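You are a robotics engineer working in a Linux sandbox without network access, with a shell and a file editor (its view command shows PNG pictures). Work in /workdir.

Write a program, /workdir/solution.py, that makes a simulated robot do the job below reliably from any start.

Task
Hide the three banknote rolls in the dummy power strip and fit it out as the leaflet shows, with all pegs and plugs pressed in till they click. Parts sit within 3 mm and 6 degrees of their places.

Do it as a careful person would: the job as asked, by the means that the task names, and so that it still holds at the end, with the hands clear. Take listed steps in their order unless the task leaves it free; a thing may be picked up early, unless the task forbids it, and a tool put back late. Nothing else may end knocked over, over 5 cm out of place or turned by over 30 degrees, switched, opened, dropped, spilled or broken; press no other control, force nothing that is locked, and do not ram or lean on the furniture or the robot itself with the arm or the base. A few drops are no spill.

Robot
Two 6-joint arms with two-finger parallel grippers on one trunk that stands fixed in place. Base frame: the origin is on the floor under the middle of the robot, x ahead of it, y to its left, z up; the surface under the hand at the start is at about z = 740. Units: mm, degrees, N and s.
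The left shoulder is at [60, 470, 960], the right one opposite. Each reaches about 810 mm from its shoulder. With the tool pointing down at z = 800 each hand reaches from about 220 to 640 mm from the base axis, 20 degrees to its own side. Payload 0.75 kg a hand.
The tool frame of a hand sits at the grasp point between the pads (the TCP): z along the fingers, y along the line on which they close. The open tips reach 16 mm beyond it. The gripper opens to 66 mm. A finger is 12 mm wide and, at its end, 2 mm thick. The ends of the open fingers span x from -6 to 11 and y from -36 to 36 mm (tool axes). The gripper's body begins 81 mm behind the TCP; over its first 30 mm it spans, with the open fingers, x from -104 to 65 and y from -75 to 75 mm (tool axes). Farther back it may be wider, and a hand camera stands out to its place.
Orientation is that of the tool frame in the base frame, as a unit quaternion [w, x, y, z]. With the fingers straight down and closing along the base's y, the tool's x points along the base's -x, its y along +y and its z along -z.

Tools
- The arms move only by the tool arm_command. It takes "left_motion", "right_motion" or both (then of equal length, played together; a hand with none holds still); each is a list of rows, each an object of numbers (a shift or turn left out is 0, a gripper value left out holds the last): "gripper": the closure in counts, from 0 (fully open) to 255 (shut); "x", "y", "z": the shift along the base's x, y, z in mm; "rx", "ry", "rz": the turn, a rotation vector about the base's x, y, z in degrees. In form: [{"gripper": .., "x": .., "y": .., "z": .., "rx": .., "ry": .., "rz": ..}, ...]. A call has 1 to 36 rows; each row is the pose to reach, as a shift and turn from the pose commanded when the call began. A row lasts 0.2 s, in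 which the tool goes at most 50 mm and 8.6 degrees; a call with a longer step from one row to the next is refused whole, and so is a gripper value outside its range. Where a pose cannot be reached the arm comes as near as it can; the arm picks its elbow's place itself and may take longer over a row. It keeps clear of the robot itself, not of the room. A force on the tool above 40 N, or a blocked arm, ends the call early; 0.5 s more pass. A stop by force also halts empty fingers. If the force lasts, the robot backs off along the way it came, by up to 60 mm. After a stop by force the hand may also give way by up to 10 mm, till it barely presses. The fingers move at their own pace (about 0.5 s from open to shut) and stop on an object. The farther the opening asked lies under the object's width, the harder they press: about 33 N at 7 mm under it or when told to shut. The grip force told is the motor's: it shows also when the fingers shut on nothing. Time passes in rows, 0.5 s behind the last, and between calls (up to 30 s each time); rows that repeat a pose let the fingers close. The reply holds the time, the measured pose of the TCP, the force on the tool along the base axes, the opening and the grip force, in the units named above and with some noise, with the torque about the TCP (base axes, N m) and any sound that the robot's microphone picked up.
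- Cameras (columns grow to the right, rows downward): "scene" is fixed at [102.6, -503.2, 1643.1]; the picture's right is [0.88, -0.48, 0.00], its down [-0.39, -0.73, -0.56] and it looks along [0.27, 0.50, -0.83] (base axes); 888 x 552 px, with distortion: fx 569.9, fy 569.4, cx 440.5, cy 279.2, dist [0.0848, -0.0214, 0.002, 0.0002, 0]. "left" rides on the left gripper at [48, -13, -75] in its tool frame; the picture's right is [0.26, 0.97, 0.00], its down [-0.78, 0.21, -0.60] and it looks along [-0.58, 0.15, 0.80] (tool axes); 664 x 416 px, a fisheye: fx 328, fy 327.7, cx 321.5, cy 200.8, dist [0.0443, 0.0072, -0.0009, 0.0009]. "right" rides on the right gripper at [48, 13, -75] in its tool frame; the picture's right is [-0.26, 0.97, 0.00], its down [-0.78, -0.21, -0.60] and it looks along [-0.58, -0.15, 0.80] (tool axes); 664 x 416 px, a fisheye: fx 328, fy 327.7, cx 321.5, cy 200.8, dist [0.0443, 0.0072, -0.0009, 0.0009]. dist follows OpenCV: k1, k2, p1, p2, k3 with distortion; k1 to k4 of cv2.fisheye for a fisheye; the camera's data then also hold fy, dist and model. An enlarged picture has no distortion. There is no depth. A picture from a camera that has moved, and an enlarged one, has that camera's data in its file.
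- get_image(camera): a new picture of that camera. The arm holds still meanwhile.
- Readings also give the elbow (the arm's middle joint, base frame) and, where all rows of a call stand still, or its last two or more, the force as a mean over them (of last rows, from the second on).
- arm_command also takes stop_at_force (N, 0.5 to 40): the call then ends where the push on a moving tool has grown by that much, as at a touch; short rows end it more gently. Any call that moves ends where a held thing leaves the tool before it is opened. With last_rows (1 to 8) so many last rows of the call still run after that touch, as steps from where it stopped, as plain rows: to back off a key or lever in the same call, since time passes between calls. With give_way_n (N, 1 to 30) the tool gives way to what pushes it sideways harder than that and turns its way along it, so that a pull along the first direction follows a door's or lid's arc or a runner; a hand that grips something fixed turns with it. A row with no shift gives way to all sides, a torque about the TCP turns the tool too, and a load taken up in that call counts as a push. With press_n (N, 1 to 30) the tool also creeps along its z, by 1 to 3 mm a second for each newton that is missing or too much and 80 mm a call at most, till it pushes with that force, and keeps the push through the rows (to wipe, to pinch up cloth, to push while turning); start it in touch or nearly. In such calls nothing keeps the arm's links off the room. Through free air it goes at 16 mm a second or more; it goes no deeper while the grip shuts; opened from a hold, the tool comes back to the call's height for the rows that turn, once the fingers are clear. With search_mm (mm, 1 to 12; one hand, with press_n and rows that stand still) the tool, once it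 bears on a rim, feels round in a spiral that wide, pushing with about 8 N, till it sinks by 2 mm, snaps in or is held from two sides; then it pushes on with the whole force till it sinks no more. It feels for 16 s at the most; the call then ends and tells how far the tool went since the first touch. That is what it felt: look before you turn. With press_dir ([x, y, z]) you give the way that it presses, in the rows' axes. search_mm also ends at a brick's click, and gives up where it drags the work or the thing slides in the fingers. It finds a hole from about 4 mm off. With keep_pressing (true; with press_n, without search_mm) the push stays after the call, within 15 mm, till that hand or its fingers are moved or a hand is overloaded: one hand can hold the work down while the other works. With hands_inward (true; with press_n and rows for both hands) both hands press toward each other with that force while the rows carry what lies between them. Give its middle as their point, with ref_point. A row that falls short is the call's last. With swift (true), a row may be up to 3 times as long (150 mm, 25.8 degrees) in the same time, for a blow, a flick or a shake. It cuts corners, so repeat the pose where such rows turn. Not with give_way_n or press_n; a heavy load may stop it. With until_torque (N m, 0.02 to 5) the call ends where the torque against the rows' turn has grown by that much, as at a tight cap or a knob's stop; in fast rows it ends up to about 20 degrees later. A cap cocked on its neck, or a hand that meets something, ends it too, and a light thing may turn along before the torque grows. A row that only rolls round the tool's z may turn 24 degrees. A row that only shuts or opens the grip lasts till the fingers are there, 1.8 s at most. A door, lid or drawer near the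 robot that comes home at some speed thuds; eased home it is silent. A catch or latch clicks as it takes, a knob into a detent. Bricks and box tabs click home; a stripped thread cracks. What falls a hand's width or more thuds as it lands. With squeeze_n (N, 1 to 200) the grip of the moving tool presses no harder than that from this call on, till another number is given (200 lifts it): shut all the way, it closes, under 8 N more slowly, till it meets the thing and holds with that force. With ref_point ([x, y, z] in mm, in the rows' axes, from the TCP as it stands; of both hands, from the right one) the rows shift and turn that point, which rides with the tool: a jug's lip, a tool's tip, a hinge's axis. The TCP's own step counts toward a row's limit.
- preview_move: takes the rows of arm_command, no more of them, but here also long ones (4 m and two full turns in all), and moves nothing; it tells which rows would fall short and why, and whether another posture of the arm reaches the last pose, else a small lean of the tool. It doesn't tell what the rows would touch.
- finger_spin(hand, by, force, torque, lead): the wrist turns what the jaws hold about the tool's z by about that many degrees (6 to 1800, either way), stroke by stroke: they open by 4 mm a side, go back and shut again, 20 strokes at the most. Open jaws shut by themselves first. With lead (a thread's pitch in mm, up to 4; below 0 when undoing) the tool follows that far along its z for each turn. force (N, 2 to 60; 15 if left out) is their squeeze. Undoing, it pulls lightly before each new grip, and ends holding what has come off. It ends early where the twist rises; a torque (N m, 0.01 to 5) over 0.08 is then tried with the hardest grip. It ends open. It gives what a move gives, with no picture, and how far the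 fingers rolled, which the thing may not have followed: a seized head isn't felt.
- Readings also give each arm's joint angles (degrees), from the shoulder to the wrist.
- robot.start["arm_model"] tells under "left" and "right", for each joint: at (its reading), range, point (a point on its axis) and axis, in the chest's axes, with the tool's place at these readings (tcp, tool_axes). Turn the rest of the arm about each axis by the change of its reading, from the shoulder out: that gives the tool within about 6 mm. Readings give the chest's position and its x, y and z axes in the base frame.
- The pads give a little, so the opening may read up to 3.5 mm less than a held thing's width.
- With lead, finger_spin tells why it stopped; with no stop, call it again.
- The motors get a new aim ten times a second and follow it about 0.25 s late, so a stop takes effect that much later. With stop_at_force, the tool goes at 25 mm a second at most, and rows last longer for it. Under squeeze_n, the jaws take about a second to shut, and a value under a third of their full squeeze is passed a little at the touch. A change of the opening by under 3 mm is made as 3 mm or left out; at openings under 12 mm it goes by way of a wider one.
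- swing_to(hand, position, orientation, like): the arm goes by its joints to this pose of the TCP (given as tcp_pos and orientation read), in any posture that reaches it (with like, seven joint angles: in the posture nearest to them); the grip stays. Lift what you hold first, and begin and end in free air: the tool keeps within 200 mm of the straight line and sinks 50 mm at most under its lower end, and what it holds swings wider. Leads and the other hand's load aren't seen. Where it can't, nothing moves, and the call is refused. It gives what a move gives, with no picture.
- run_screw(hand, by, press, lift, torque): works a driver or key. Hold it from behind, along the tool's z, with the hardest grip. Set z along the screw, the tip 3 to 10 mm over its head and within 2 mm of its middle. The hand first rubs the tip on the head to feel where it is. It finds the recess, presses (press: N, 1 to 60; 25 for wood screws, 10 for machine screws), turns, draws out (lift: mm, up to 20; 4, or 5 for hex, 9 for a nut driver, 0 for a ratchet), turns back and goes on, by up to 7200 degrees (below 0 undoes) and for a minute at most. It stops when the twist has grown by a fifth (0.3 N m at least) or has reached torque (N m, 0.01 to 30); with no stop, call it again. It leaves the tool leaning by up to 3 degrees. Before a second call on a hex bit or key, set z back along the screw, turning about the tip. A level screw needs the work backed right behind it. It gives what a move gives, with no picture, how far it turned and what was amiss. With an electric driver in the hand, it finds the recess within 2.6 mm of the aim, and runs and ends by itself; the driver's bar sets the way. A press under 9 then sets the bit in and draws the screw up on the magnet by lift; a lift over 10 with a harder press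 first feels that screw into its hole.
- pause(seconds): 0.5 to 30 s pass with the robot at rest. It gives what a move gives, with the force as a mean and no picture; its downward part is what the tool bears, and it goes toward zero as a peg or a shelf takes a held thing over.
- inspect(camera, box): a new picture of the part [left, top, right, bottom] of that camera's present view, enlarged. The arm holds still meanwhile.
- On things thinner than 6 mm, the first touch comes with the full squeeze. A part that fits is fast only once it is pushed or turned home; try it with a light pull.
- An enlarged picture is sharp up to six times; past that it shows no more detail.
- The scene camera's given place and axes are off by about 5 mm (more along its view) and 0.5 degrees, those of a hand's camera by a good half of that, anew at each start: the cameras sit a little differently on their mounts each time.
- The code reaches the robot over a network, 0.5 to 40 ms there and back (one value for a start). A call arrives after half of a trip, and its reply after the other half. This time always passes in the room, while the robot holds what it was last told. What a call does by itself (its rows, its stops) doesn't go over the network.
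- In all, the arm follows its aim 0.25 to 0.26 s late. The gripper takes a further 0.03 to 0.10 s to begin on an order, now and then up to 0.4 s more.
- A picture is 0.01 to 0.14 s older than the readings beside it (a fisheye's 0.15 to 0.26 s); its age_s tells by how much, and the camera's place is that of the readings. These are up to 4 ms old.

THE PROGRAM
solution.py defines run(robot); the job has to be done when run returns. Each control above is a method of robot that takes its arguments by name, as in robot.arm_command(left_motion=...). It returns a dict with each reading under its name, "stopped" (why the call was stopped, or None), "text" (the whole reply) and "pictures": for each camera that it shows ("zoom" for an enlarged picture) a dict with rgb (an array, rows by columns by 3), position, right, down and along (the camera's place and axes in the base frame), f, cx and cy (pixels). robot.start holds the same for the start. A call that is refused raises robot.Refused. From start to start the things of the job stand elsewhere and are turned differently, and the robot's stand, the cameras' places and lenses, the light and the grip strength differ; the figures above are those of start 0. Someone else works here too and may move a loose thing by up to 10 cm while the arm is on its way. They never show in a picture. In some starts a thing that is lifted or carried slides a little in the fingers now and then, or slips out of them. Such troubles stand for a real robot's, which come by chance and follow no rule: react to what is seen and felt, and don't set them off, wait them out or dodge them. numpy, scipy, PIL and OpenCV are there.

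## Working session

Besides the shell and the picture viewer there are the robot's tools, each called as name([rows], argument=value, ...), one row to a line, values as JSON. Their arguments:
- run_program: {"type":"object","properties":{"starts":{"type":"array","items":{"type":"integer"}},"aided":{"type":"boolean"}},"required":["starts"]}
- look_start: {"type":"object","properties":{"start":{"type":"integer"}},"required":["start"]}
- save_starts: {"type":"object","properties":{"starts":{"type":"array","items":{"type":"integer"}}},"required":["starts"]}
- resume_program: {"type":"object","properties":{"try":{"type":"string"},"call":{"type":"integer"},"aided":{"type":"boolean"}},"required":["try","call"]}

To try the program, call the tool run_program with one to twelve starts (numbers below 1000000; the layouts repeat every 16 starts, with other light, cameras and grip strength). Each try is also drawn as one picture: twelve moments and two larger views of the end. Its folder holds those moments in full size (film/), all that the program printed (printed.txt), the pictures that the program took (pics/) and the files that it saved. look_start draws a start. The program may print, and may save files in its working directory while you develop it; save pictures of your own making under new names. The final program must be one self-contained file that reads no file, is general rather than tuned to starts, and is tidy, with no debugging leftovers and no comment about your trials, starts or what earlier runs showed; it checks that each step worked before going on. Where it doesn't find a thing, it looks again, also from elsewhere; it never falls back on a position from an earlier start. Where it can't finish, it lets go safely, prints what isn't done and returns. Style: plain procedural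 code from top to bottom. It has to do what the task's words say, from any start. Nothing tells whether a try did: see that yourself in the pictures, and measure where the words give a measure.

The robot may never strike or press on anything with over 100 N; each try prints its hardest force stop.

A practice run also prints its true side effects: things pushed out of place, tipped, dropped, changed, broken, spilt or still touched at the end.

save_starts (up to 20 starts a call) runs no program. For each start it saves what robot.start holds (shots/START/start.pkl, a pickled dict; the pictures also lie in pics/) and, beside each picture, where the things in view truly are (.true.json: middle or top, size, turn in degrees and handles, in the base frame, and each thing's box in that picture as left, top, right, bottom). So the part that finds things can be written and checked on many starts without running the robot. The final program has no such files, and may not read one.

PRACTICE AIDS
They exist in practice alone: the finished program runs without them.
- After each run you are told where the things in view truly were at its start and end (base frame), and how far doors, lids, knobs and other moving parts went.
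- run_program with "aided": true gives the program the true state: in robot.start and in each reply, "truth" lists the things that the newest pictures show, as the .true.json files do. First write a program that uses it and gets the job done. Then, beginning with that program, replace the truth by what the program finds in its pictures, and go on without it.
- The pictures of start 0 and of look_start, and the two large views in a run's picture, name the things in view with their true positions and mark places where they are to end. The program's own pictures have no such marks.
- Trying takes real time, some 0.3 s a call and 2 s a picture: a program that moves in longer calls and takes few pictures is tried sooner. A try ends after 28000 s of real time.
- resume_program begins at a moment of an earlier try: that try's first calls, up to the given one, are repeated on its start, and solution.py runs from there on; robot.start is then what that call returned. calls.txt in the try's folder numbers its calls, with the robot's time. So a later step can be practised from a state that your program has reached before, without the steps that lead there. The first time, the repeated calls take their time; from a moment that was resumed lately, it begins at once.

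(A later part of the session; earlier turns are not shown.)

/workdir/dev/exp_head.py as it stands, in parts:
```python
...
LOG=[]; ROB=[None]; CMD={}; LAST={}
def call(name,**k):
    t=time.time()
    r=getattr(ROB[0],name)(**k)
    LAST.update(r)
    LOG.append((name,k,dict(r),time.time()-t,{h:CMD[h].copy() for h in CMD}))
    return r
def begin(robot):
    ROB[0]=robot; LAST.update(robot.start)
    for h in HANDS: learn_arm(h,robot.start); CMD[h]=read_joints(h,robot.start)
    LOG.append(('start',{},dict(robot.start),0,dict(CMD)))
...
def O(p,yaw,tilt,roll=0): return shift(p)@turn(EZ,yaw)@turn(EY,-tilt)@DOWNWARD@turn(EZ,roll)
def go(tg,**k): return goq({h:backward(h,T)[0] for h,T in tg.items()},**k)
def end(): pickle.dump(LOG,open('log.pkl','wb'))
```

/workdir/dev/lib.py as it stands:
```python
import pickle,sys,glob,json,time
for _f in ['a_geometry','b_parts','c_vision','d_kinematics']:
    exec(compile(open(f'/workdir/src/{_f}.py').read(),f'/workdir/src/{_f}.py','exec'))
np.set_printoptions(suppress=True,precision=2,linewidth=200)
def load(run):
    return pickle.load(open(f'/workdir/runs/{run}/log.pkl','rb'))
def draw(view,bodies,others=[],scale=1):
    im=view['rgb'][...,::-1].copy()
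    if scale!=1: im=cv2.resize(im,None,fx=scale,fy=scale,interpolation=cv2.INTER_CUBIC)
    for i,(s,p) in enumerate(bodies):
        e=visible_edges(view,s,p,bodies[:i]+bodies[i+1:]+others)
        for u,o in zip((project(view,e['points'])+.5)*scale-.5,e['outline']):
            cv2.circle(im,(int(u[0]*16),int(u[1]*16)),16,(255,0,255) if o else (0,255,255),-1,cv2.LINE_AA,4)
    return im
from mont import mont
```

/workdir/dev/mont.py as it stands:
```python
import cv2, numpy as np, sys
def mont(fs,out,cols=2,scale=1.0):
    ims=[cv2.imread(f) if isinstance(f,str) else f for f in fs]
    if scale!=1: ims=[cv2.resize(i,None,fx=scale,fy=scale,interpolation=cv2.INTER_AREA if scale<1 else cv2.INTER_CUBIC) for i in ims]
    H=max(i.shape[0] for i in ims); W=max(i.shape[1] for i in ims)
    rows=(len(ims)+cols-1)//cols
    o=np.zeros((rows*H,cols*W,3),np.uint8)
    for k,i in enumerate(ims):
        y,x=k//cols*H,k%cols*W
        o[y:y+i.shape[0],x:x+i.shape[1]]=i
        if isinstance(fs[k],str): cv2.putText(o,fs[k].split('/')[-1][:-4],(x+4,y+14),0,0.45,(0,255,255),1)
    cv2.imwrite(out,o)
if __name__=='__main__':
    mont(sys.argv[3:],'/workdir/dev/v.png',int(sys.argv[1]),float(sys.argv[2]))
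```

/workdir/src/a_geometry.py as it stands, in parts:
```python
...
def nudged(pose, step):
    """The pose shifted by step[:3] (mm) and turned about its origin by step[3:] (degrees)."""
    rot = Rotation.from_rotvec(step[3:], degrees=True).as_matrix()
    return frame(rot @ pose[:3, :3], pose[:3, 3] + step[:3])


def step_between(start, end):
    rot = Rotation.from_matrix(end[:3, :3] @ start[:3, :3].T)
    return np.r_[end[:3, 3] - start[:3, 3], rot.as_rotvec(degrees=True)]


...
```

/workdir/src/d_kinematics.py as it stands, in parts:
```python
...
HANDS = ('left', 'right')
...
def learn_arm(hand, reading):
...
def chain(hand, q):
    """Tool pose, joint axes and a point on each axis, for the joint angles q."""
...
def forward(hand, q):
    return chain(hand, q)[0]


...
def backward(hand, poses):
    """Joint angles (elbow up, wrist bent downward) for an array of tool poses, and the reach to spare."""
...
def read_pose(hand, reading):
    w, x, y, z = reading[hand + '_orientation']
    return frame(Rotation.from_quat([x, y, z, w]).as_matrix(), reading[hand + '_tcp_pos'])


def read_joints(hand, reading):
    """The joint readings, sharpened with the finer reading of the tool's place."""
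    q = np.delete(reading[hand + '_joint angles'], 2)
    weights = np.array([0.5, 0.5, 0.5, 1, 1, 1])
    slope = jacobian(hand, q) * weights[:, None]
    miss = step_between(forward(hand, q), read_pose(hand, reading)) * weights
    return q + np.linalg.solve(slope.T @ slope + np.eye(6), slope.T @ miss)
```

```bash
cd /workdir/dev; cat > t.py <<'E'
from lib import *
L=load('007_start4')
for h in HANDS: learn_arm(h,L[0][2])
h='left'
R=[]
for i,l in enumerate(L[1:]):
    q=read_joints(h,l[2]); R.append(np.r_[l[2]['clock'],l[4][h],q,l[2][h+'_ft_force'],l[2][h+'_tcp_pos'],l[0]=='pause'])
R=np.array(R)
import matplotlib; matplotlib.use('Agg'); import matplotlib.pyplot as plt
E
python -c "import matplotlib" ; cat > t.py <<'E'
from lib import *
L=load('007_start4')
for h in HANDS: learn_arm(h,L[0][2])
h='left'
R=[]
for i,l in enumerate(L[1:]):
    q=read_joints(h,l[2]); R.append(np.r_[l[2]['clock'],l[4][h],q,l[2][h+'_ft_force'],l[2][h+'_tcp_pos'],l[0]=='pause'])
R=np.array(R)
for i,r in enumerate(R):
    if 1<i<80 and (i<28 or i%2==0 or r[-1]) or (i>161 and i%2==0): print(i,'%.1f'%r[0],'P' if r[-1] else ' ',r[7:13]-R[9 if i<80 else 163,7:13],r[1:7]-r[7:13],r[13:16].round(0),r[16:19])
E
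python t.py
```

```text
2 11.4   [ 0.16  0.47 -0.44 -0.11  0.22  0.05] [ 0.1  -0.63  0.25 -0.71 -0.76  0.38] [13. -5. -2.] [405.8 349.2 895.1]
3 12.4 P [ 0.13  0.43 -0.33 -0.1   0.12  0.03] [ 0.13 -0.6   0.14 -0.72 -0.66  0.4 ] [12. -5. -1.] [405.6 349.4 894.8]
4 13.4 P [ 0.13  0.4  -0.3  -0.1   0.14  0.03] [ 0.14 -0.57  0.12 -0.72 -0.68  0.4 ] [12. -5. -2.] [405.4 349.5 894.9]
5 14.9 P [ 0.11  0.37 -0.26 -0.11  0.12  0.02] [ 0.16 -0.54  0.07 -0.71 -0.66  0.41] [10. -4. -2.] [405.3 349.7 894.9]
6 17.4 P [ 0.11  0.3  -0.18 -0.13  0.09  0.03] [ 0.15 -0.46 -0.   -0.69 -0.63  0.4 ] [ 9. -4. -2.] [405.  349.8 895. ]
7 22.9 P [ 0.03  0.17 -0.08 -0.02  0.04  0.02] [ 0.24 -0.34 -0.1  -0.8  -0.58  0.41] [ 8. -3. -2.] [404.8 350.1 895.4]
8 33.4 P [-0.    0.01 -0.01 -0.   -0.   -0.  ] [ 0.27 -0.17 -0.17 -0.82 -0.54  0.43] [ 5. -2. -2.] [404.8 350.3 896.1]
9 34.3   [0. 0. 0. 0. 0. 0.] [ 0.4  -0.02 -0.33 -0.68 -0.4   0.57] [ 9. -2. -0.] [404.7 350.3 896.1]
10 35.2   [ 0.17 -0.05  0.03 -0.01 -0.13  0.14] [ 0.37  0.16 -0.5  -0.54 -0.13  0.58] [ 4. -1. -0.] [404.6 349.2 896.3]
11 36.1   [ 0.25 -0.   -0.01  0.08 -0.16  0.15] [ 0.44  0.26 -0.59 -0.48  0.04  0.7 ] [-2.  2. -2.] [404.7 348.3 896.2]
12 37.0   [ 0.32 -0.02 -0.11  0.37  0.13  0.12] [ 0.5   0.42 -0.63 -0.63 -0.11  0.87] [-6.  2. -3.] [403.9 347.2 896.8]
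13 37.9   [ 0.56 -0.03 -0.14  0.39  0.14  0.34] [ 0.4   0.57 -0.75 -0.51  0.02  0.8 ] [-7.  3. -2.] [403.5 345.6 897. ]
14 38.8   [ 0.81 -0.01 -0.36  0.35  0.22  0.52] [ 0.29  0.68 -0.67 -0.33  0.08  0.76] [-6.  3. -2.] [404.  343.9 897.8]
15 39.7   [ 0.83 -0.02 -0.41  0.58  0.28  0.9 ] [ 0.41  0.84 -0.76 -0.42  0.16  0.52] [-7.  4. -1.] [403.8 343.1 898.2]
16 40.6   [ 0.94 -0.01 -0.83  0.94  0.69  0.93] [ 0.44  0.97 -0.48 -0.64 -0.12  0.62] [-8.  3. -1.] [404.2 341.  900. ]
17 41.5   [ 1.05 -0.03 -0.82  0.94  0.71  0.92] [ 0.48  1.13 -0.63 -0.5   0.01  0.77] [-9.  4. -0.] [403.9 340.4 900.1]
18 42.4   [ 1.36  0.1  -0.87  0.98  0.71  1.16] [ 0.31  1.14 -0.71 -0.4   0.15  0.67] [-8.  3. -1.] [403.3 338.4 899.5]
19 43.3   [ 1.51  0.12 -0.94  1.25  0.73  1.34] [ 0.29  1.26 -0.79 -0.53  0.27  0.63] [-6.  2. -0.] [403.  336.5 899.7]
20 44.2   [ 1.71  0.48 -1.21  1.28  1.19  1.64] [ 0.24  1.04 -0.66 -0.42 -0.05  0.47] [-11.   4.  -1.] [402.1 335.4 898.6]
21 45.1   [ 1.76  0.48 -1.22  1.59  1.2   1.65] [ 0.32  1.17 -0.79 -0.59  0.07  0.6 ] [-9.  5. -2.] [401.7 334.1 898.7]
22 46.0   [ 1.9   0.63 -1.29  1.6   1.22  1.66] [ 0.32  1.17 -0.85 -0.46  0.2   0.73] [-7.  5.  1.] [401.6 333.2 898.1]
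23 46.9   [ 1.91  0.64 -1.31  1.61  1.21  1.66] [ 0.46  1.3  -0.98 -0.33  0.35  0.87] [-8.  4.  1.] [401.7 333.1 898.1]
24 47.8   [ 2.    0.99 -1.59  1.98  1.64  2.05] [ 0.5   1.09 -0.83 -0.56  0.06  0.62] [-12.   5.  -1.] [400.9 331.5 897.2]
25 48.8 P [ 2.02  1.   -1.65  1.96  1.69  2.01] [ 0.49  1.08 -0.77 -0.54  0.01  0.67] [-10.   5.  -2.] [401.1 331.4 897.4]
26 50.3 P [ 2.02  1.05 -1.74  1.96  1.72  2.01] [ 0.48  1.02 -0.68 -0.54 -0.02  0.66] [-9.  4. -0.] [401.4 331.2 897.5]
27 53.8 P [ 2.09  1.08 -1.84  1.98  1.7   2.04] [ 0.41  0.99 -0.59 -0.56  0.    0.63] [-6.  3. -1.] [401.8 330.5 897.7]
28 54.7   [ 2.09  1.11 -1.85  1.91  1.62  2.17] [ 0.27  0.83 -0.43 -0.63 -0.07  0.37] [ 4. -0.  3.] [402.2 330.6 897.6]
30 56.5   [ 1.91  1.13 -1.82  1.89  1.61  1.92] [ 0.17  0.53 -0.18 -0.89 -0.33  0.33] [-1. -0.  1.] [402.5 331.8 897.3]
32 58.3   [ 1.71  1.11 -1.43  1.59  1.11  1.36] [ 0.09  0.26 -0.3  -0.87 -0.12  0.62] [ 6. -3.  1.] [402.7 334.1 895.6]
34 60.1   [ 1.37  1.07 -1.31  1.28  1.03  1.1 ] [ 0.15  0.02 -0.13 -0.84 -0.32  0.59] [ 6. -3.  1.] [403.4 337.2 895.3]
36 61.9   [ 1.06  1.07 -0.93  1.07  0.45  0.89] [ 0.18 -0.25 -0.23 -0.91 -0.01  0.52] [10. -4.  0.] [404.1 339.8 893.6]
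38 63.7   [ 0.76  1.02 -0.86  0.79  0.41  0.34] [ 0.21 -0.49 -0.02 -0.91 -0.25  0.8 ] [12. -4. -1.] [404.9 342.5 893.5]
40 65.5   [ 0.42  0.97 -0.74  0.48  0.33  0.14] [ 0.26 -0.71  0.13 -0.88 -0.45  0.71] [12. -6. -2.] [405.5 345.6 893.3]
42 67.3   [ 0.15  0.69 -0.32  0.18 -0.13  0.03] [ 0.25 -0.71 -0.01 -0.86 -0.27  0.54] [ 8. -3. -3.] [405.7 348.3 893.1]
44 69.1   [-0.    0.51 -0.28 -0.02 -0.09 -0.47] [ 0.13 -0.81  0.24 -0.94 -0.59  0.77] [11. -4. -2.] [406.1 349.9 894.1]
46 70.9   [-0.3   0.02  0.45 -0.33 -0.73 -0.6 ] [ 0.14 -0.61 -0.21 -0.91 -0.23  0.61] [ 8. -4. -4.] [405.5 353.1 893.9]
48 72.7   [-0.64 -0.51  0.75 -0.62 -0.96 -0.9 ] [ 0.2  -0.35 -0.24 -0.9  -0.28  0.64] [ 9. -4. -3.] [406.  356.1 896. ]
50 74.5   [-0.8  -0.53  0.77 -0.81 -0.99 -0.99] [ 0.09 -0.62  0.03 -0.99 -0.54  0.44] [10. -5. -3.] [406.5 357.7 896. ]
52 76.4 P [-1.08 -0.88  1.22 -1.03 -1.48 -1.17] [ 0.23 -0.4  -0.28 -0.91 -0.18  0.48] [12. -4. -1.] [406.6 360.2 896.2]
53 77.9 P [-1.09 -0.92  1.25 -1.04 -1.49 -1.17] [ 0.23 -0.36 -0.32 -0.9  -0.17  0.49] [12. -4. -2.] [406.5 360.3 896.3]
54 81.4 P [-1.1  -1.03  1.37 -1.08 -1.59 -1.22] [ 0.24 -0.26 -0.44 -0.86 -0.07  0.54] [10. -3. -3.] [406.3 360.6 896.4]
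56 83.2   [-1.12 -1.06  1.34 -0.81 -1.39 -1.19] [ 0.55  0.05 -0.68 -0.85  0.01  0.78] [-2.  2. -4.] [405.7 360.1 896.8]
58 85.0   [-0.72 -1.08  1.23 -0.81 -1.29 -1.  ] [ 0.42  0.35 -0.85 -0.57  0.19  0.87] [-1.  1. -4.] [405.1 357.5 897.4]
60 86.8   [-0.46 -1.04  0.71 -0.52 -0.83 -0.89] [ 0.44  0.6  -0.62 -0.58  0.01  1.05] [-7.  4. -3.] [405.9 354.6 899.5]
62 88.6   [-0.27 -1.05  0.64 -0.23 -0.77 -0.39] [ 0.53  0.88 -0.83 -0.59  0.23  0.83] [-2.  1. -0.] [405.4 352.6 899.9]
64 90.5   [ 0.05 -1.03  0.18  0.12 -0.17  0.06] [ 0.49  1.15 -0.65 -0.66 -0.1   0.66] [-10.   4.  -0.] [405.  349.4 901.9]
66 92.2   [ 0.48 -0.87  0.03  0.11 -0.11  0.26] [ 0.35  1.26 -0.78 -0.37  0.12  0.74] [-6.  3.  1.] [404.7 346.7 901.5]
68 94.0   [ 0.6  -0.49 -0.46  0.47  0.51  0.61] [ 0.5   1.17 -0.56 -0.45 -0.21  0.67] [-7.  3.  2.] [404.5 344.8 901.4]
70 95.8   [ 0.88 -0.14 -0.59  0.86  0.56  0.92] [ 0.5   1.1  -0.72 -0.56  0.02  0.63] [-11.   4.  -1.] [403.6 341.9 899.8]
72 97.8   [ 1.3  -0.13 -0.65  1.17  0.62  1.09] [ 0.37  1.37 -0.94 -0.59  0.24  0.74] [-11.   4.  -1.] [402.5 338.4 900. ]
74 99.6   [ 1.56  0.21 -0.93  1.51  0.75  1.52] [ 0.38  1.3  -0.94 -0.65  0.39  0.6 ] [-10.   3.  -1.] [402.4 335.5 899.1]
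76 101.4   [ 1.97  0.67 -1.33  1.52  1.29  1.98] [ 0.26  1.13 -0.82 -0.38  0.13  0.42] [-8.  3.  1.] [401.4 333.  898. ]
78 103.2   [ 2.04  0.77 -1.39  1.81  1.31  1.94] [ 0.47  1.31 -1.04 -0.39  0.39  0.73] [-8.  4.  0.] [401.2 331.7 897.7]
79 104.2 P [ 2.05  0.79 -1.45  1.82  1.33  1.95] [ 0.45  1.28 -0.98 -0.4   0.37  0.73] [-7.  4.  1.] [401.4 331.5 897.8]
162 214.7 P [ 10.3    3.91 -15.79 -14.23  10.23  16.6 ] [ 0.2   0.46 -1.25  0.13  0.99 -0.06] [-9. 12.  2.] [559.1  43.2 859.6]
164 218.3   [-0.02 -0.05  0.1   0.01 -0.1  -0.05] [-1.53 -0.84 -1.13  0.1   1.84 -0.69] [ 14. -21.  -6.] [565.7 134.5 794.3]
166 220.5   [-0.06 -0.14  0.31  0.02 -0.36  0.01] [-1.49 -0.45 -1.3  -0.09  1.79 -0.5 ] [ 12. -19.  -5.] [565.7 134.6 794.2]
168 222.7   [-0.09 -0.18  0.45 -0.03 -0.6   0.15] [-1.46 -0.09 -1.4  -0.23  1.72 -0.4 ] [  8. -16.   0.] [565.8 134.7 794.2]
170 224.9   [-0.16 -0.19  0.44  0.11 -0.7  -0.02] [-1.39  0.23 -1.36 -0.55  1.52  0.01] [-3. -7. -1.] [566.2 134.8 794.3]
172 227.1   [-0.19 -0.19  0.45  0.16 -0.76 -0.05] [-1.37  0.55 -1.35 -0.79  1.28  0.29] [-4. -6.  2.] [566.3 134.8 794.3]
174 229.3   [-0.28 -0.15  0.45  0.19 -1.06  0.1 ] [-1.28  0.82 -1.33 -1.01  1.29  0.39] [-4. -5.  3.] [567.2 134.7 794.1]
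176 231.5   [-0.34 -0.17  0.54 -0.05 -1.38  0.29] [-1.21  1.16 -1.41 -0.96  1.32  0.45] [-6. -4.  6.] [568.1 134.9 794.3]
178 233.7   [-0.4  -0.06  0.51 -0.32 -1.67  0.59] [-1.15  1.38 -1.38 -0.88  1.33  0.39] [-10.   1.   7.] [569.3 135.  793.9]
180 235.9   [-0.42  0.01  0.46 -0.57 -1.87  0.8 ] [-1.13  1.63 -1.33 -0.82  1.24  0.43] [-11.   1.   9.] [570.1 134.9 793.9]
182 238.1   [-0.46  0.15  0.41 -0.89 -2.2   1.19] [-1.09  1.82 -1.29 -0.69  1.28  0.29] [-6. -3. 11.] [571.3 134.7 793.3]
184 240.3   [-0.48  0.25  0.44 -1.2  -2.58  1.38] [-1.07  2.05 -1.34 -0.58  1.39  0.34] [-7. -3. 11.] [572.1 134.4 792.7]
186 242.5   [-0.47  0.4   0.41 -1.5  -2.95  1.81] [-1.08  2.24 -1.33 -0.48  1.48  0.17] [-6. -3. 13.] [572.9 133.7 791.9]
188 244.7   [-0.48  0.48  0.46 -1.71 -3.27  1.97] [-1.07  2.51 -1.41 -0.45  1.54  0.26] [-8. -2. 14.] [573.3 133.5 791.4]
190 247.1   [-1.5  -2.8  -0.64  2.22  4.91 -3.68] [-0.05 -1.81 -1.59  0.19  1.24 -0.22] [-2.  0. -7.] [570.6 151.9 820.7]Traceback (most recent call last):
  File "<string>", line 1, in <module>
    import matplotlib
ModuleNotFoundError: No module named 'matplotlib'
```

```bash
cd /workdir/dev; cat > plot.py <<'E'
import cv2,numpy as np
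COL=[(200,0,0),(0,140,0),(0,0,220),(0,150,200),(180,0,180),(0,0,0),(160,160,0)]
def plot(series,title='',W=500,H=330,line=True):
    im=np.full((H,W,3),255,np.uint8)
    xs=np.concatenate([np.asarray(s[0],float) for s in series]); ys=np.concatenate([np.asarray(s[1],float) for s in series])
    x0,x1,y0,y1=xs.min(),xs.max()+1e-9,ys.min(),ys.max()+1e-9
    f=lambda x,y:(int(45+(x-x0)/(x1-x0)*(W-55)),int(H-20-(y-y0)/(y1-y0)*(H-40)))
    for a,b,ax in((x0,x1,0),(y0,y1,1)):
        st=10**np.floor(np.log10((b-a)/1.5)); st=st/2 if (b-a)/st<4 else st*2 if (b-a)/st>10 else st
        for t in np.arange(np.ceil(a/st)*st,b,st):
            p,q=(f(t,y0),f(t,y1)) if ax==0 else (f(x0,t),f(x1,t))
            cv2.line(im,p,q,(225,225,225)); cv2.putText(im,'%g'%round(t,4),(p[0]-10,H-5) if ax==0 else (2,p[1]+4),0,.38,(0,0,0))
    for s,c in zip(series,COL*5):
        P=[f(x,y) for x,y in zip(*s)]
        if line:
            for a,b in zip(P,P[1:]): cv2.line(im,a,b,c,1,cv2.LINE_AA)
        for p in P: cv2.circle(im,p,2,c,-1)
    cv2.putText(im,title,(50,14),0,.5,(0,0,0)); return im
E
cat > t.py <<'E'
from lib import *
from plot import plot
L=load('007_start4')
for h in HANDS: learn_arm(h,L[0][2])
h='left'
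R=[]
for i,l in enumerate(L[1:]):
    q=read_joints(h,l[2]); R.append(np.r_[l[2]['clock'],l[4][h],q,l[2][h+'_ft_force'],l[2][h+'_tcp_pos'],l[0]=='pause'])
R=np.array(R)
A=R[8:82]; B=R[90:163]
mont([plot([(S[:,1+j]-S[0,1+j],S[:,7+j]-S[0,1+j]) for S in (A,B)],'q%d'%(j+1)) for j in range(6)],'v.png',3)
E
python t.py
```

```text
(no output)
```

View /workdir/dev/v.png

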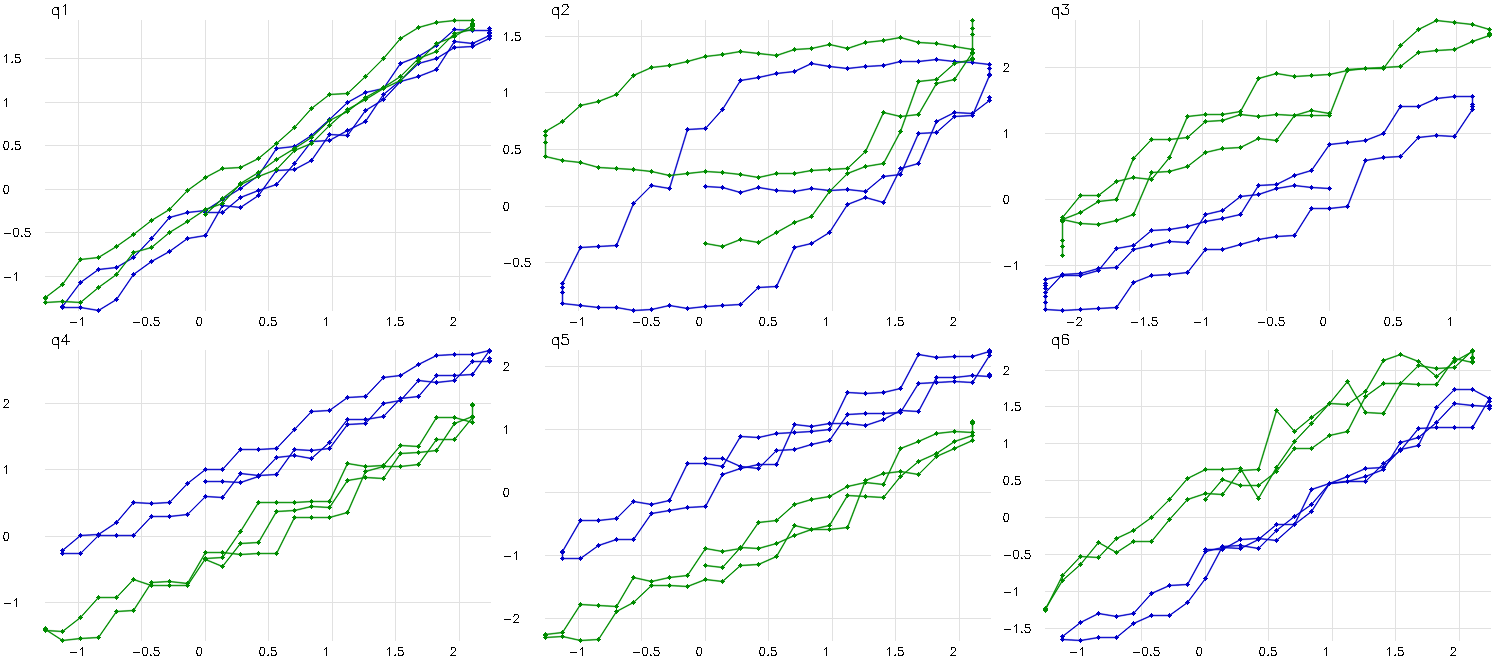

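```bash
cd /workdir; cat > dev/e1.py <<'E'
def run(robot):
    begin(robot)
    try:
        h='left'
        go({h:O((420,350,900),0,10)},grip=255)
        for key,st,n in (('y',.2,30),('y',-.2,22),('ry',.07,26),('ry',-.07,22),('rz',.08,22),('x',.25,26)):
            for i in range(n): call('arm_command',left_motion=[{key:st}]*3)
    finally: end()
E
cat src/[a-d]*.py dev/exp_head.py dev/e1.py > solution.py
```

```text
(no output)
```

run_program(starts=[4])

```text
start 4: the program ran to its end; ended at 168 s after 150 calls; force stops 0; side effects: none; picture: runs/008_start4/film.png
truly, at the start (base frame, mm): blue banknote roll middle [618.0, 245.0, 759.0], turned 0.0 degrees; blue banknote roll middle [558.0, 245.0, 759.0], turned 0.0 degrees; blue banknote roll middle [498.0, 245.0, 759.0], turned 0.0 degrees; socket deck middle [485.0, 0.0, 756.0], turned -90.0 degrees; switch insert middle [429.0, 235.0, 762.0], turned 151.0 degrees; red socket insert middle [475.0, 404.0, 760.0], turned 69.0 degrees; yellow socket insert middle [658.0, 322.0, 760.0], turned 64.0 degrees; green socket insert middle [389.0, 402.0, 760.0], turned 170.0 degrees; blue socket insert middle [556.0, 411.0, 760.0], turned 11.0 degrees; face frame middle [393.0, 0.0, 754.0], turned -90.0 degrees; locking peg middle [505.0, -264.0, 757.0], turned 64.0 degrees; locking peg middle [386.0, -199.0, 757.0], turned 23.0 degrees; phone charger middle [692.0, -333.0, 756.0], turned -45.0 degrees; mains adaptor middle [488.0, -406.0, 764.0], turned -6.0 degrees; night light middle [711.0, -250.0, 761.0], turned -24.0 degrees; mosquito repeller middle [485.0, -349.0, 768.0], turned -6.0 degrees
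truly, at the end (base frame, mm): blue banknote roll middle [618.0, 245.0, 759.0], turned 0.0 degrees; blue banknote roll middle [558.0, 245.0, 759.0], turned 0.0 degrees; blue banknote roll middle [498.0, 245.0, 759.0], turned 0.0 degrees; socket deck middle [485.0, 0.0, 756.0], turned -90.0 degrees; switch insert middle [429.0, 235.0, 762.0], turned 151.0 degrees; red socket insert middle [475.0, 404.0, 760.0], turned 69.0 degrees; yellow socket insert middle [658.0, 322.0, 760.0], turned 64.0 degrees; green socket insert middle [389.0, 402.0, 760.0], turned 170.0 degrees; blue socket insert middle [556.0, 411.0, 760.0], turned 11.0 degrees; face frame middle [393.0, 0.0, 754.0], turned -90.0 degrees; locking peg middle [505.0, -264.0, 757.0], turned 64.0 degrees; locking peg middle [386.0, -199.0, 757.0], turned 23.0 degrees; phone charger middle [692.0, -333.0, 756.0], turned -45.0 degrees; mains adaptor middle [488.0, -406.0, 764.0], turned -6.0 degrees; night light middle [711.0, -250.0, 761.0], turned -24.0 degrees; mosquito repeller middle [485.0, -349.0, 768.0], turned -6.0 degrees
```

```bash
cd /workdir/dev; cat > t.py <<'E'
from lib import *
from plot import plot
L=load('008_start4')
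for h in HANDS: learn_arm(h,L[0][2])
h='left'
L=L[-148:]; ims=[]; a=0
for key,segs in (('y',((.2,30),(-.2,22))),('ry',((.07,26),(-.07,22))),('rz',((.08,22),)),('x',((.25,26),))):
    c=np.cumsum(np.concatenate([[s]*n for s,n in segs])); S=L[a:a+len(c)]; a+=len(c)
    D=np.array([step_between(read_pose(h,S[0][2]),read_pose(h,l[2])) for l in S]); F=np.array([l[2]['left_mean force'] for l in S])
    ims.append(plot([(c,D[:,i]) for i in range(3)],key+' pos')); ims.append(plot([(c,D[:,i+3]) for i in range(3)],key+' rot')); ims.append(plot([(c,F[:,i]) for i in range(3)],key+' F'))
mont(ims,'v.png',3,.9)
E
python t.py
```

```text
(no output)
```

View /workdir/dev/v.png

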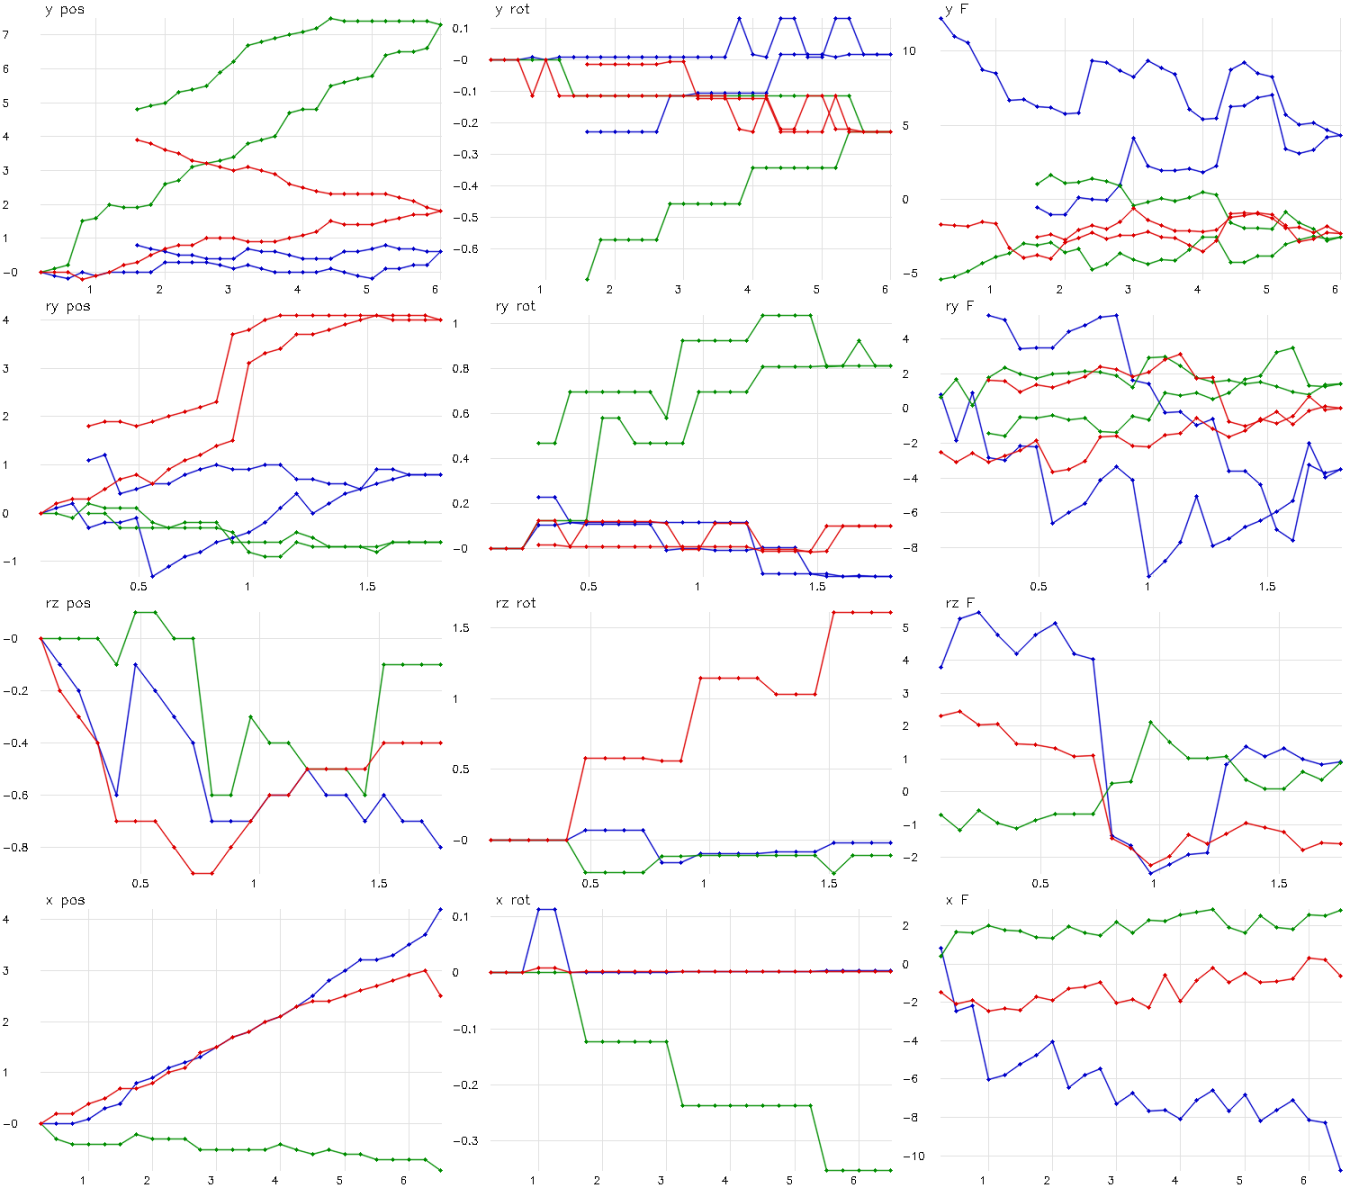

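```bash
cd /workdir/dev; cat > t.py <<'E'
from lib import *
from plot import plot
L=load('008_start4')
for h in HANDS: learn_arm(h,L[0][2])
h='left'
L=L[-148:]; T=forward(h,L[0][4][h]); C=[];Q=[];TAU=[]
for l in L:
    r=l[1]['left_motion'][0]; T=nudged(T,np.array([r.get(k,0) for k in('x','y','z','rx','ry','rz')],float)); C.append(backward(h,T)[0]); q=read_joints(h,l[2]); Q.append(q)
    p,ax,pt=chain(h,q); F=np.array(l[2][h+'_mean force']);M=np.array(l[2][h+'_moment'])
    TAU.append(np.sum(np.cross(ax,(p[:3,3]-pt)/1000)*F,1)+ax@M)
C=np.array(C);Q=np.array(Q);TAU=np.array(TAU); n=np.arange(148)
mont([plot([(n,C[:,j]-C[0,j]),(n,Q[:,j]-Q[0,j])],'q%d'%(j+1),750,330) for j in range(6)],'v.png',2)
E
python t.py
```

```text
(no output)
```

View /workdir/dev/v.png

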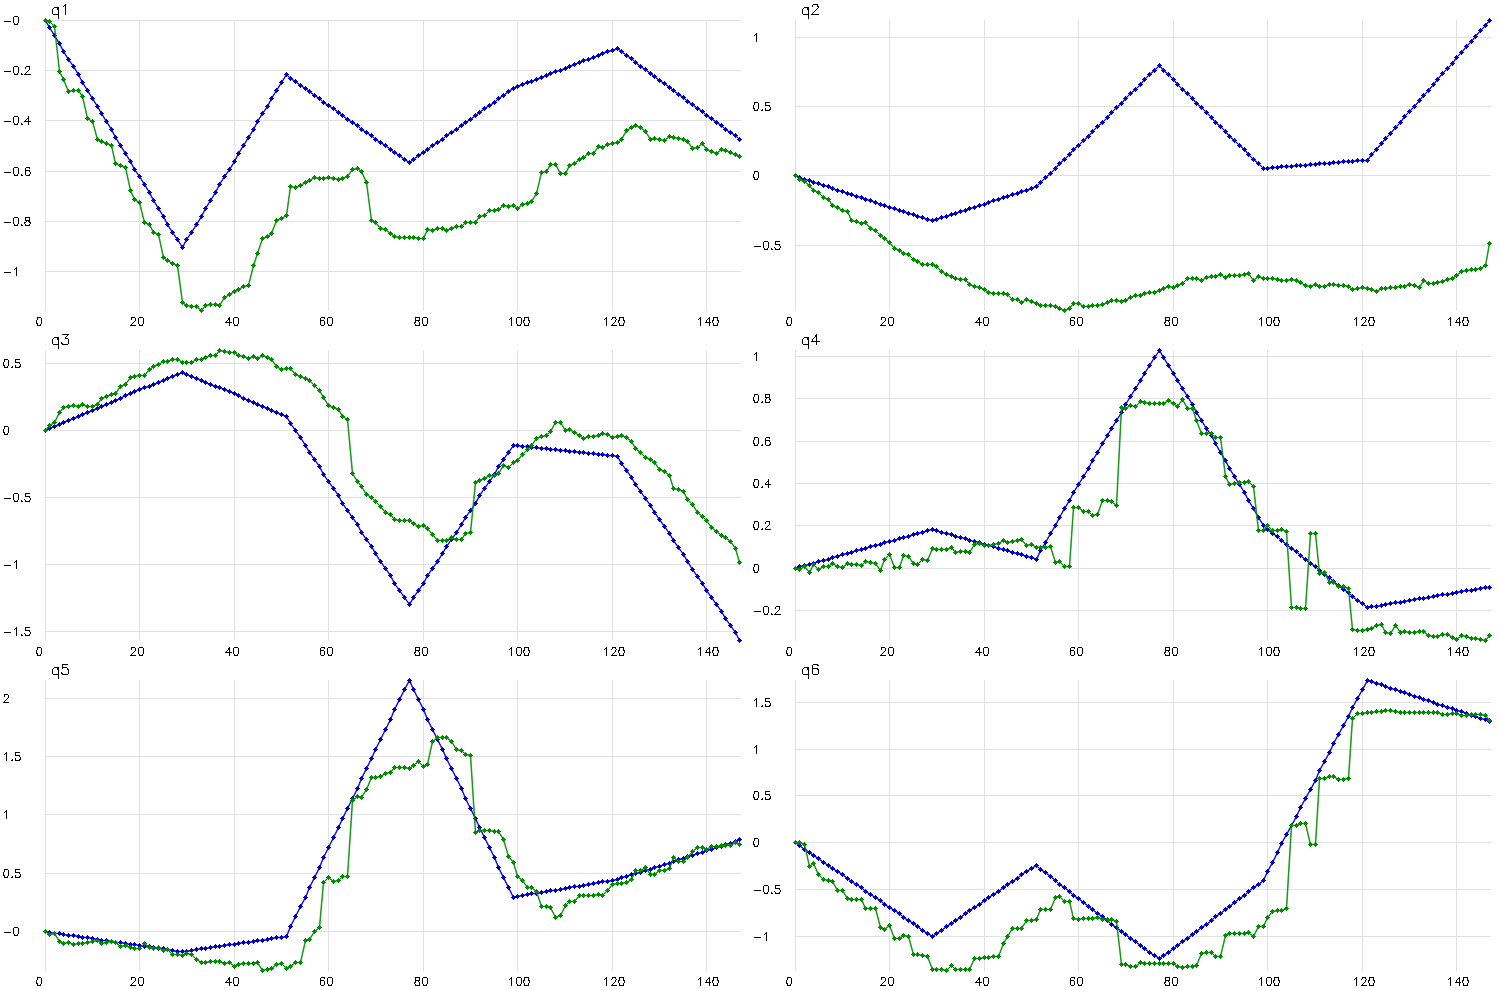

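```bash
cd /workdir/dev; cat >> t.py <<'E'
E=C-Q
for j in range(6): print(j,np.polyfit(E[:52,j],TAU[:52,j],1),np.polyfit(E[:,j],TAU[:,j],1))
mont([plot([(n,(E[:,j]-E[:,j].mean())/E[:,j].std()),(n,(TAU[:,j]-TAU[:,j].mean())/TAU[:,j].std())],'q%d  %.2f deg, %.2f Nm'%(j+1,E[:,j].std(),TAU[:,j].std()),750,330) for j in range(6)],'v.png',2)
for i in range(98,122): print(i,L[i][2]['left_joint angles'],L[i][2]['left_orientation'],L[i][2]['left_tcp_pos'])
E
python t.py
```

```text
0 [-1.52  0.52] [-1.46  0.38]
1 [0.26 0.6 ] [-0.06  0.39]
2 [-8.98 -3.86] [-7.34 -2.5 ]
3 [0.86 0.78] [0.37 0.34]
4 [6.74 0.38] [1.13 0.15]
5 [-0.12  0.11] [-0.08  0.08]
98 [19.5, 5.7, 0.0, 115.2, -3.4, 50.4, 21.3] [0.08, 0.001, 0.997, -0.003] [418.6, 352.7, 901.6]
99 [19.5, 5.7, 0.0, 115.2, -3.4, 50.3, 21.3] [0.08, 0.001, 0.997, -0.003] [418.5, 352.7, 901.5]
100 [19.5, 5.7, 0.0, 115.2, -3.4, 50.2, 21.4] [0.081, 0.0, 0.997, -0.004] [418.8, 352.6, 901.5]
101 [19.5, 5.7, 0.0, 115.3, -3.4, 50.2, 21.5] [0.081, 0.0, 0.997, -0.004] [418.7, 352.6, 901.3]
102 [19.5, 5.7, 0.0, 115.3, -3.4, 50.1, 21.5] [0.081, 0.0, 0.997, -0.004] [418.6, 352.6, 901.2]
103 [19.5, 5.7, 0.0, 115.3, -3.4, 50.1, 21.5] [0.081, 0.0, 0.997, -0.004] [418.4, 352.6, 901.1]
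104 [19.6, 5.7, 0.0, 115.4, -3.4, 50.1, 21.5] [0.081, 0.0, 0.997, -0.004] [418.2, 352.5, 900.8]
105 [19.6, 5.7, 0.0, 115.4, -3.8, 50.0, 22.4] [0.083, -0.005, 0.997, -0.003] [418.7, 352.7, 900.8]
106 [19.6, 5.7, 0.0, 115.4, -3.8, 50.0, 22.4] [0.083, -0.005, 0.997, -0.003] [418.6, 352.7, 900.8]
107 [19.7, 5.6, 0.0, 115.4, -3.8, 50.0, 22.4] [0.083, -0.005, 0.997, -0.003] [418.5, 352.6, 900.7]
108 [19.7, 5.6, 0.0, 115.5, -3.8, 49.9, 22.4] [0.083, -0.005, 0.997, -0.003] [418.4, 352.6, 900.6]
109 [19.7, 5.6, 0.0, 115.5, -3.4, 49.9, 22.2] [0.082, -0.005, 0.997, -0.005] [418.1, 352.0, 900.6]
110 [19.7, 5.6, 0.0, 115.4, -3.4, 50.0, 22.2] [0.082, -0.005, 0.997, -0.005] [418.1, 352.0, 900.7]
111 [19.7, 5.6, 0.0, 115.4, -3.6, 50.0, 22.9] [0.082, -0.01, 0.997, -0.004] [418.1, 352.3, 900.8]
112 [19.7, 5.6, 0.0, 115.4, -3.6, 50.0, 22.9] [0.082, -0.01, 0.997, -0.004] [418.2, 352.2, 900.9]
113 [19.7, 5.6, 0.0, 115.4, -3.7, 50.1, 22.9] [0.082, -0.01, 0.997, -0.004] [418.2, 352.2, 900.9]
114 [19.7, 5.6, 0.0, 115.4, -3.7, 50.1, 22.9] [0.082, -0.01, 0.997, -0.004] [418.3, 352.1, 901.0]
115 [19.7, 5.6, 0.0, 115.4, -3.7, 50.1, 22.9] [0.082, -0.009, 0.997, -0.004] [418.2, 352.1, 901.0]
116 [19.7, 5.6, 0.0, 115.4, -3.7, 50.1, 22.9] [0.082, -0.009, 0.997, -0.004] [418.2, 352.1, 901.0]
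117 [19.8, 5.6, 0.0, 115.4, -3.7, 50.1, 22.9] [0.082, -0.009, 0.997, -0.004] [418.1, 352.0, 901.0]
118 [19.8, 5.6, 0.0, 115.4, -3.9, 50.1, 23.5] [0.083, -0.014, 0.996, -0.003] [418.2, 352.5, 901.1]
119 [19.8, 5.6, 0.0, 115.4, -3.9, 50.1, 23.6] [0.082, -0.014, 0.997, -0.003] [418.1, 352.5, 901.1]
120 [19.8, 5.6, 0.0, 115.4, -3.9, 50.2, 23.6] [0.082, -0.014, 0.997, -0.003] [418.1, 352.5, 901.1]
121 [19.8, 5.6, 0.0, 115.4, -3.9, 50.2, 23.6] [0.082, -0.014, 0.997, -0.003] [418.0, 352.5, 901.1]
```

View /workdir/dev/v.png

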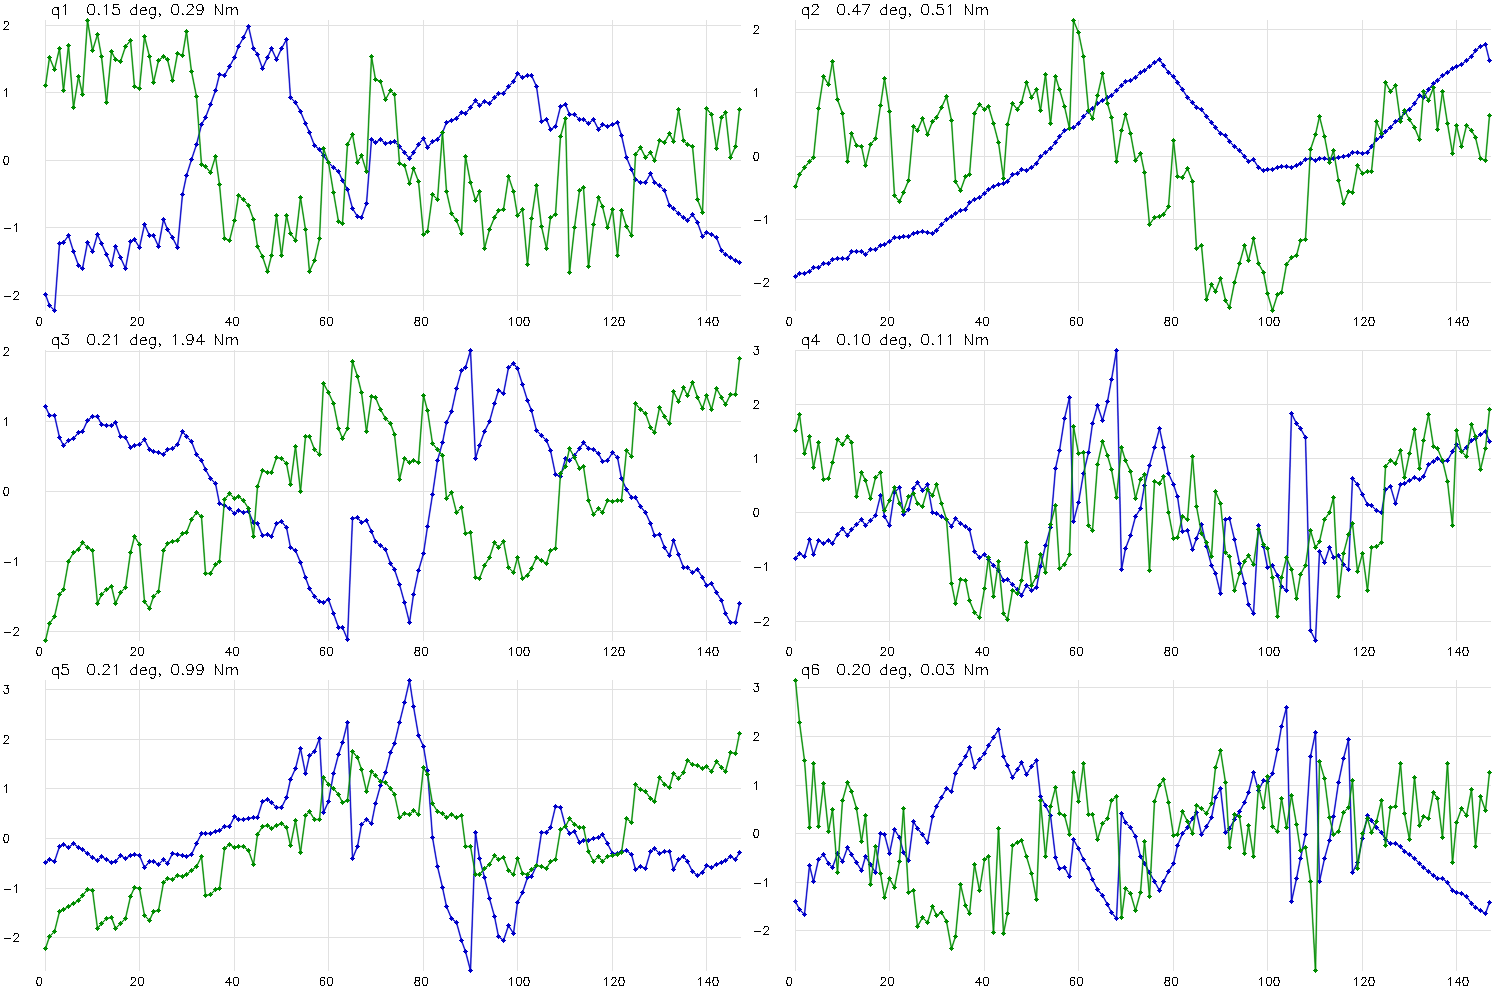

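```bash
cd /workdir; cat > dev/e1.py <<'E'
def run(robot):
    begin(robot)
    try:
        h='left'; T=O((420,350,900),0,10)
        go({h:T},grip=255); q0=CMD[h].copy()
        row=lambda A,B: dict(zip(('x','y','z','rx','ry','rz'),map(float,step_between(A,B))))
        cur=T
        for j,st,n in ((4,.08,24),(5,.08,24),(3,.08,24),(1,.2,20)):
            for i in range(n):
                s=np.zeros(6); s[j]=st*i; G=nudged(T,s); g=backward(h,G)[0]; d=np.array([1.2,3,-2.5,1.5,1.5,1.5])
                call('arm_command',left_motion=[row(cur,forward(h,g-d*a)) for a in (1,1,1,.6,.3,0,0,0)]); cur=G
                LOG[-1][4][h]=g
    finally: end()
E
cat src/[a-d]*.py dev/exp_head.py dev/e1.py > solution.py
```

```text
(no output)
```

run_program(starts=[4], aided=true)

```text
start 4: the program ran to its end; ended at 198 s after 94 calls; force stops 0; side effects: none; picture: runs/009_start4/film.png
truly, at the start (base frame, mm): blue banknote roll middle [618.0, 245.0, 759.0], turned 0.0 degrees; blue banknote roll middle [558.0, 245.0, 759.0], turned 0.0 degrees; blue banknote roll middle [498.0, 245.0, 759.0], turned 0.0 degrees; socket deck middle [485.0, 0.0, 756.0], turned -90.0 degrees; switch insert middle [429.0, 235.0, 762.0], turned 151.0 degrees; red socket insert middle [475.0, 404.0, 760.0], turned 69.0 degrees; yellow socket insert middle [658.0, 322.0, 760.0], turned 64.0 degrees; green socket insert middle [389.0, 402.0, 760.0], turned 170.0 degrees; blue socket insert middle [556.0, 411.0, 760.0], turned 11.0 degrees; face frame middle [393.0, 0.0, 754.0], turned -90.0 degrees; locking peg middle [505.0, -264.0, 757.0], turned 64.0 degrees; locking peg middle [386.0, -199.0, 757.0], turned 23.0 degrees; phone charger middle [692.0,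 -333.0, 756.0], turned -45.0 degrees; mains adaptor middle [488.0, -406.0, 764.0], turned -6.0 degrees; night light middle [711.0, -250.0, 761.0], turned -24.0 degrees; mosquito repeller middle [485.0, -349.0, 768.0], turned -6.0 degrees
truly, at the end (base frame, mm): blue banknote roll middle [618.0, 245.0, 759.0], turned 0.0 degrees; blue banknote roll middle [558.0, 245.0, 759.0], turned 0.0 degrees; blue banknote roll middle [498.0, 245.0, 759.0], turned 0.0 degrees; socket deck middle [485.0, 0.0, 756.0], turned -90.0 degrees; switch insert middle [429.0, 235.0, 762.0], turned 151.0 degrees; red socket insert middle [475.0, 404.0, 760.0], turned 69.0 degrees; yellow socket insert middle [658.0, 322.0, 760.0], turned 64.0 degrees; green socket insert middle [389.0, 402.0, 760.0], turned 170.0 degrees; blue socket insert middle [556.0, 411.0, 760.0], turned 11.0 degrees; face frame middle [393.0, 0.0, 754.0], turned -90.0 degrees; locking peg middle [505.0, -264.0, 757.0], turned 64.0 degrees; locking peg middle [386.0, -199.0, 757.0], turned 23.0 degrees; phone charger middle [692.0, -333.0, 756.0], turned -45.0 degrees; mains adaptor middle [488.0, -406.0, 764.0], turned -6.0 degrees; night light middle [711.0, -250.0, 761.0], turned -24.0 degrees; mosquito repeller middle [485.0, -349.0, 768.0], turned -6.0 degrees
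```

```bash
cd /workdir/dev; cat > t.py <<'E'
from lib import *
from plot import plot
L=load('009_start4')
for h in HANDS: learn_arm(h,L[0][2])
h='left'
L=L[-92:]; ims=[]; a=0
for key,st,n in (('ry',.08,24),('rz',.08,24),('rx',.08,24),('y',.2,20)):
    S=L[a:a+n]; a+=n; c=st*np.arange(n)
    D=np.array([step_between(read_pose(h,S[0][2]),read_pose(h,l[2])) for l in S]); Q=np.array([read_joints(h,l[2])-l[4][h] for l in S])
    ims.append(plot([(c,D[:,i]) for i in range(3)],key+' pos')); ims.append(plot([(c,D[:,i+3]) for i in range(3)],key+' rot')); ims.append(plot([(c,Q[:,i]-Q[0,i]) for i in range(6)],key+' q-cmd'))
mont(ims,'v.png',3,.9)
E
python t.py
```

```text
(no output)
```

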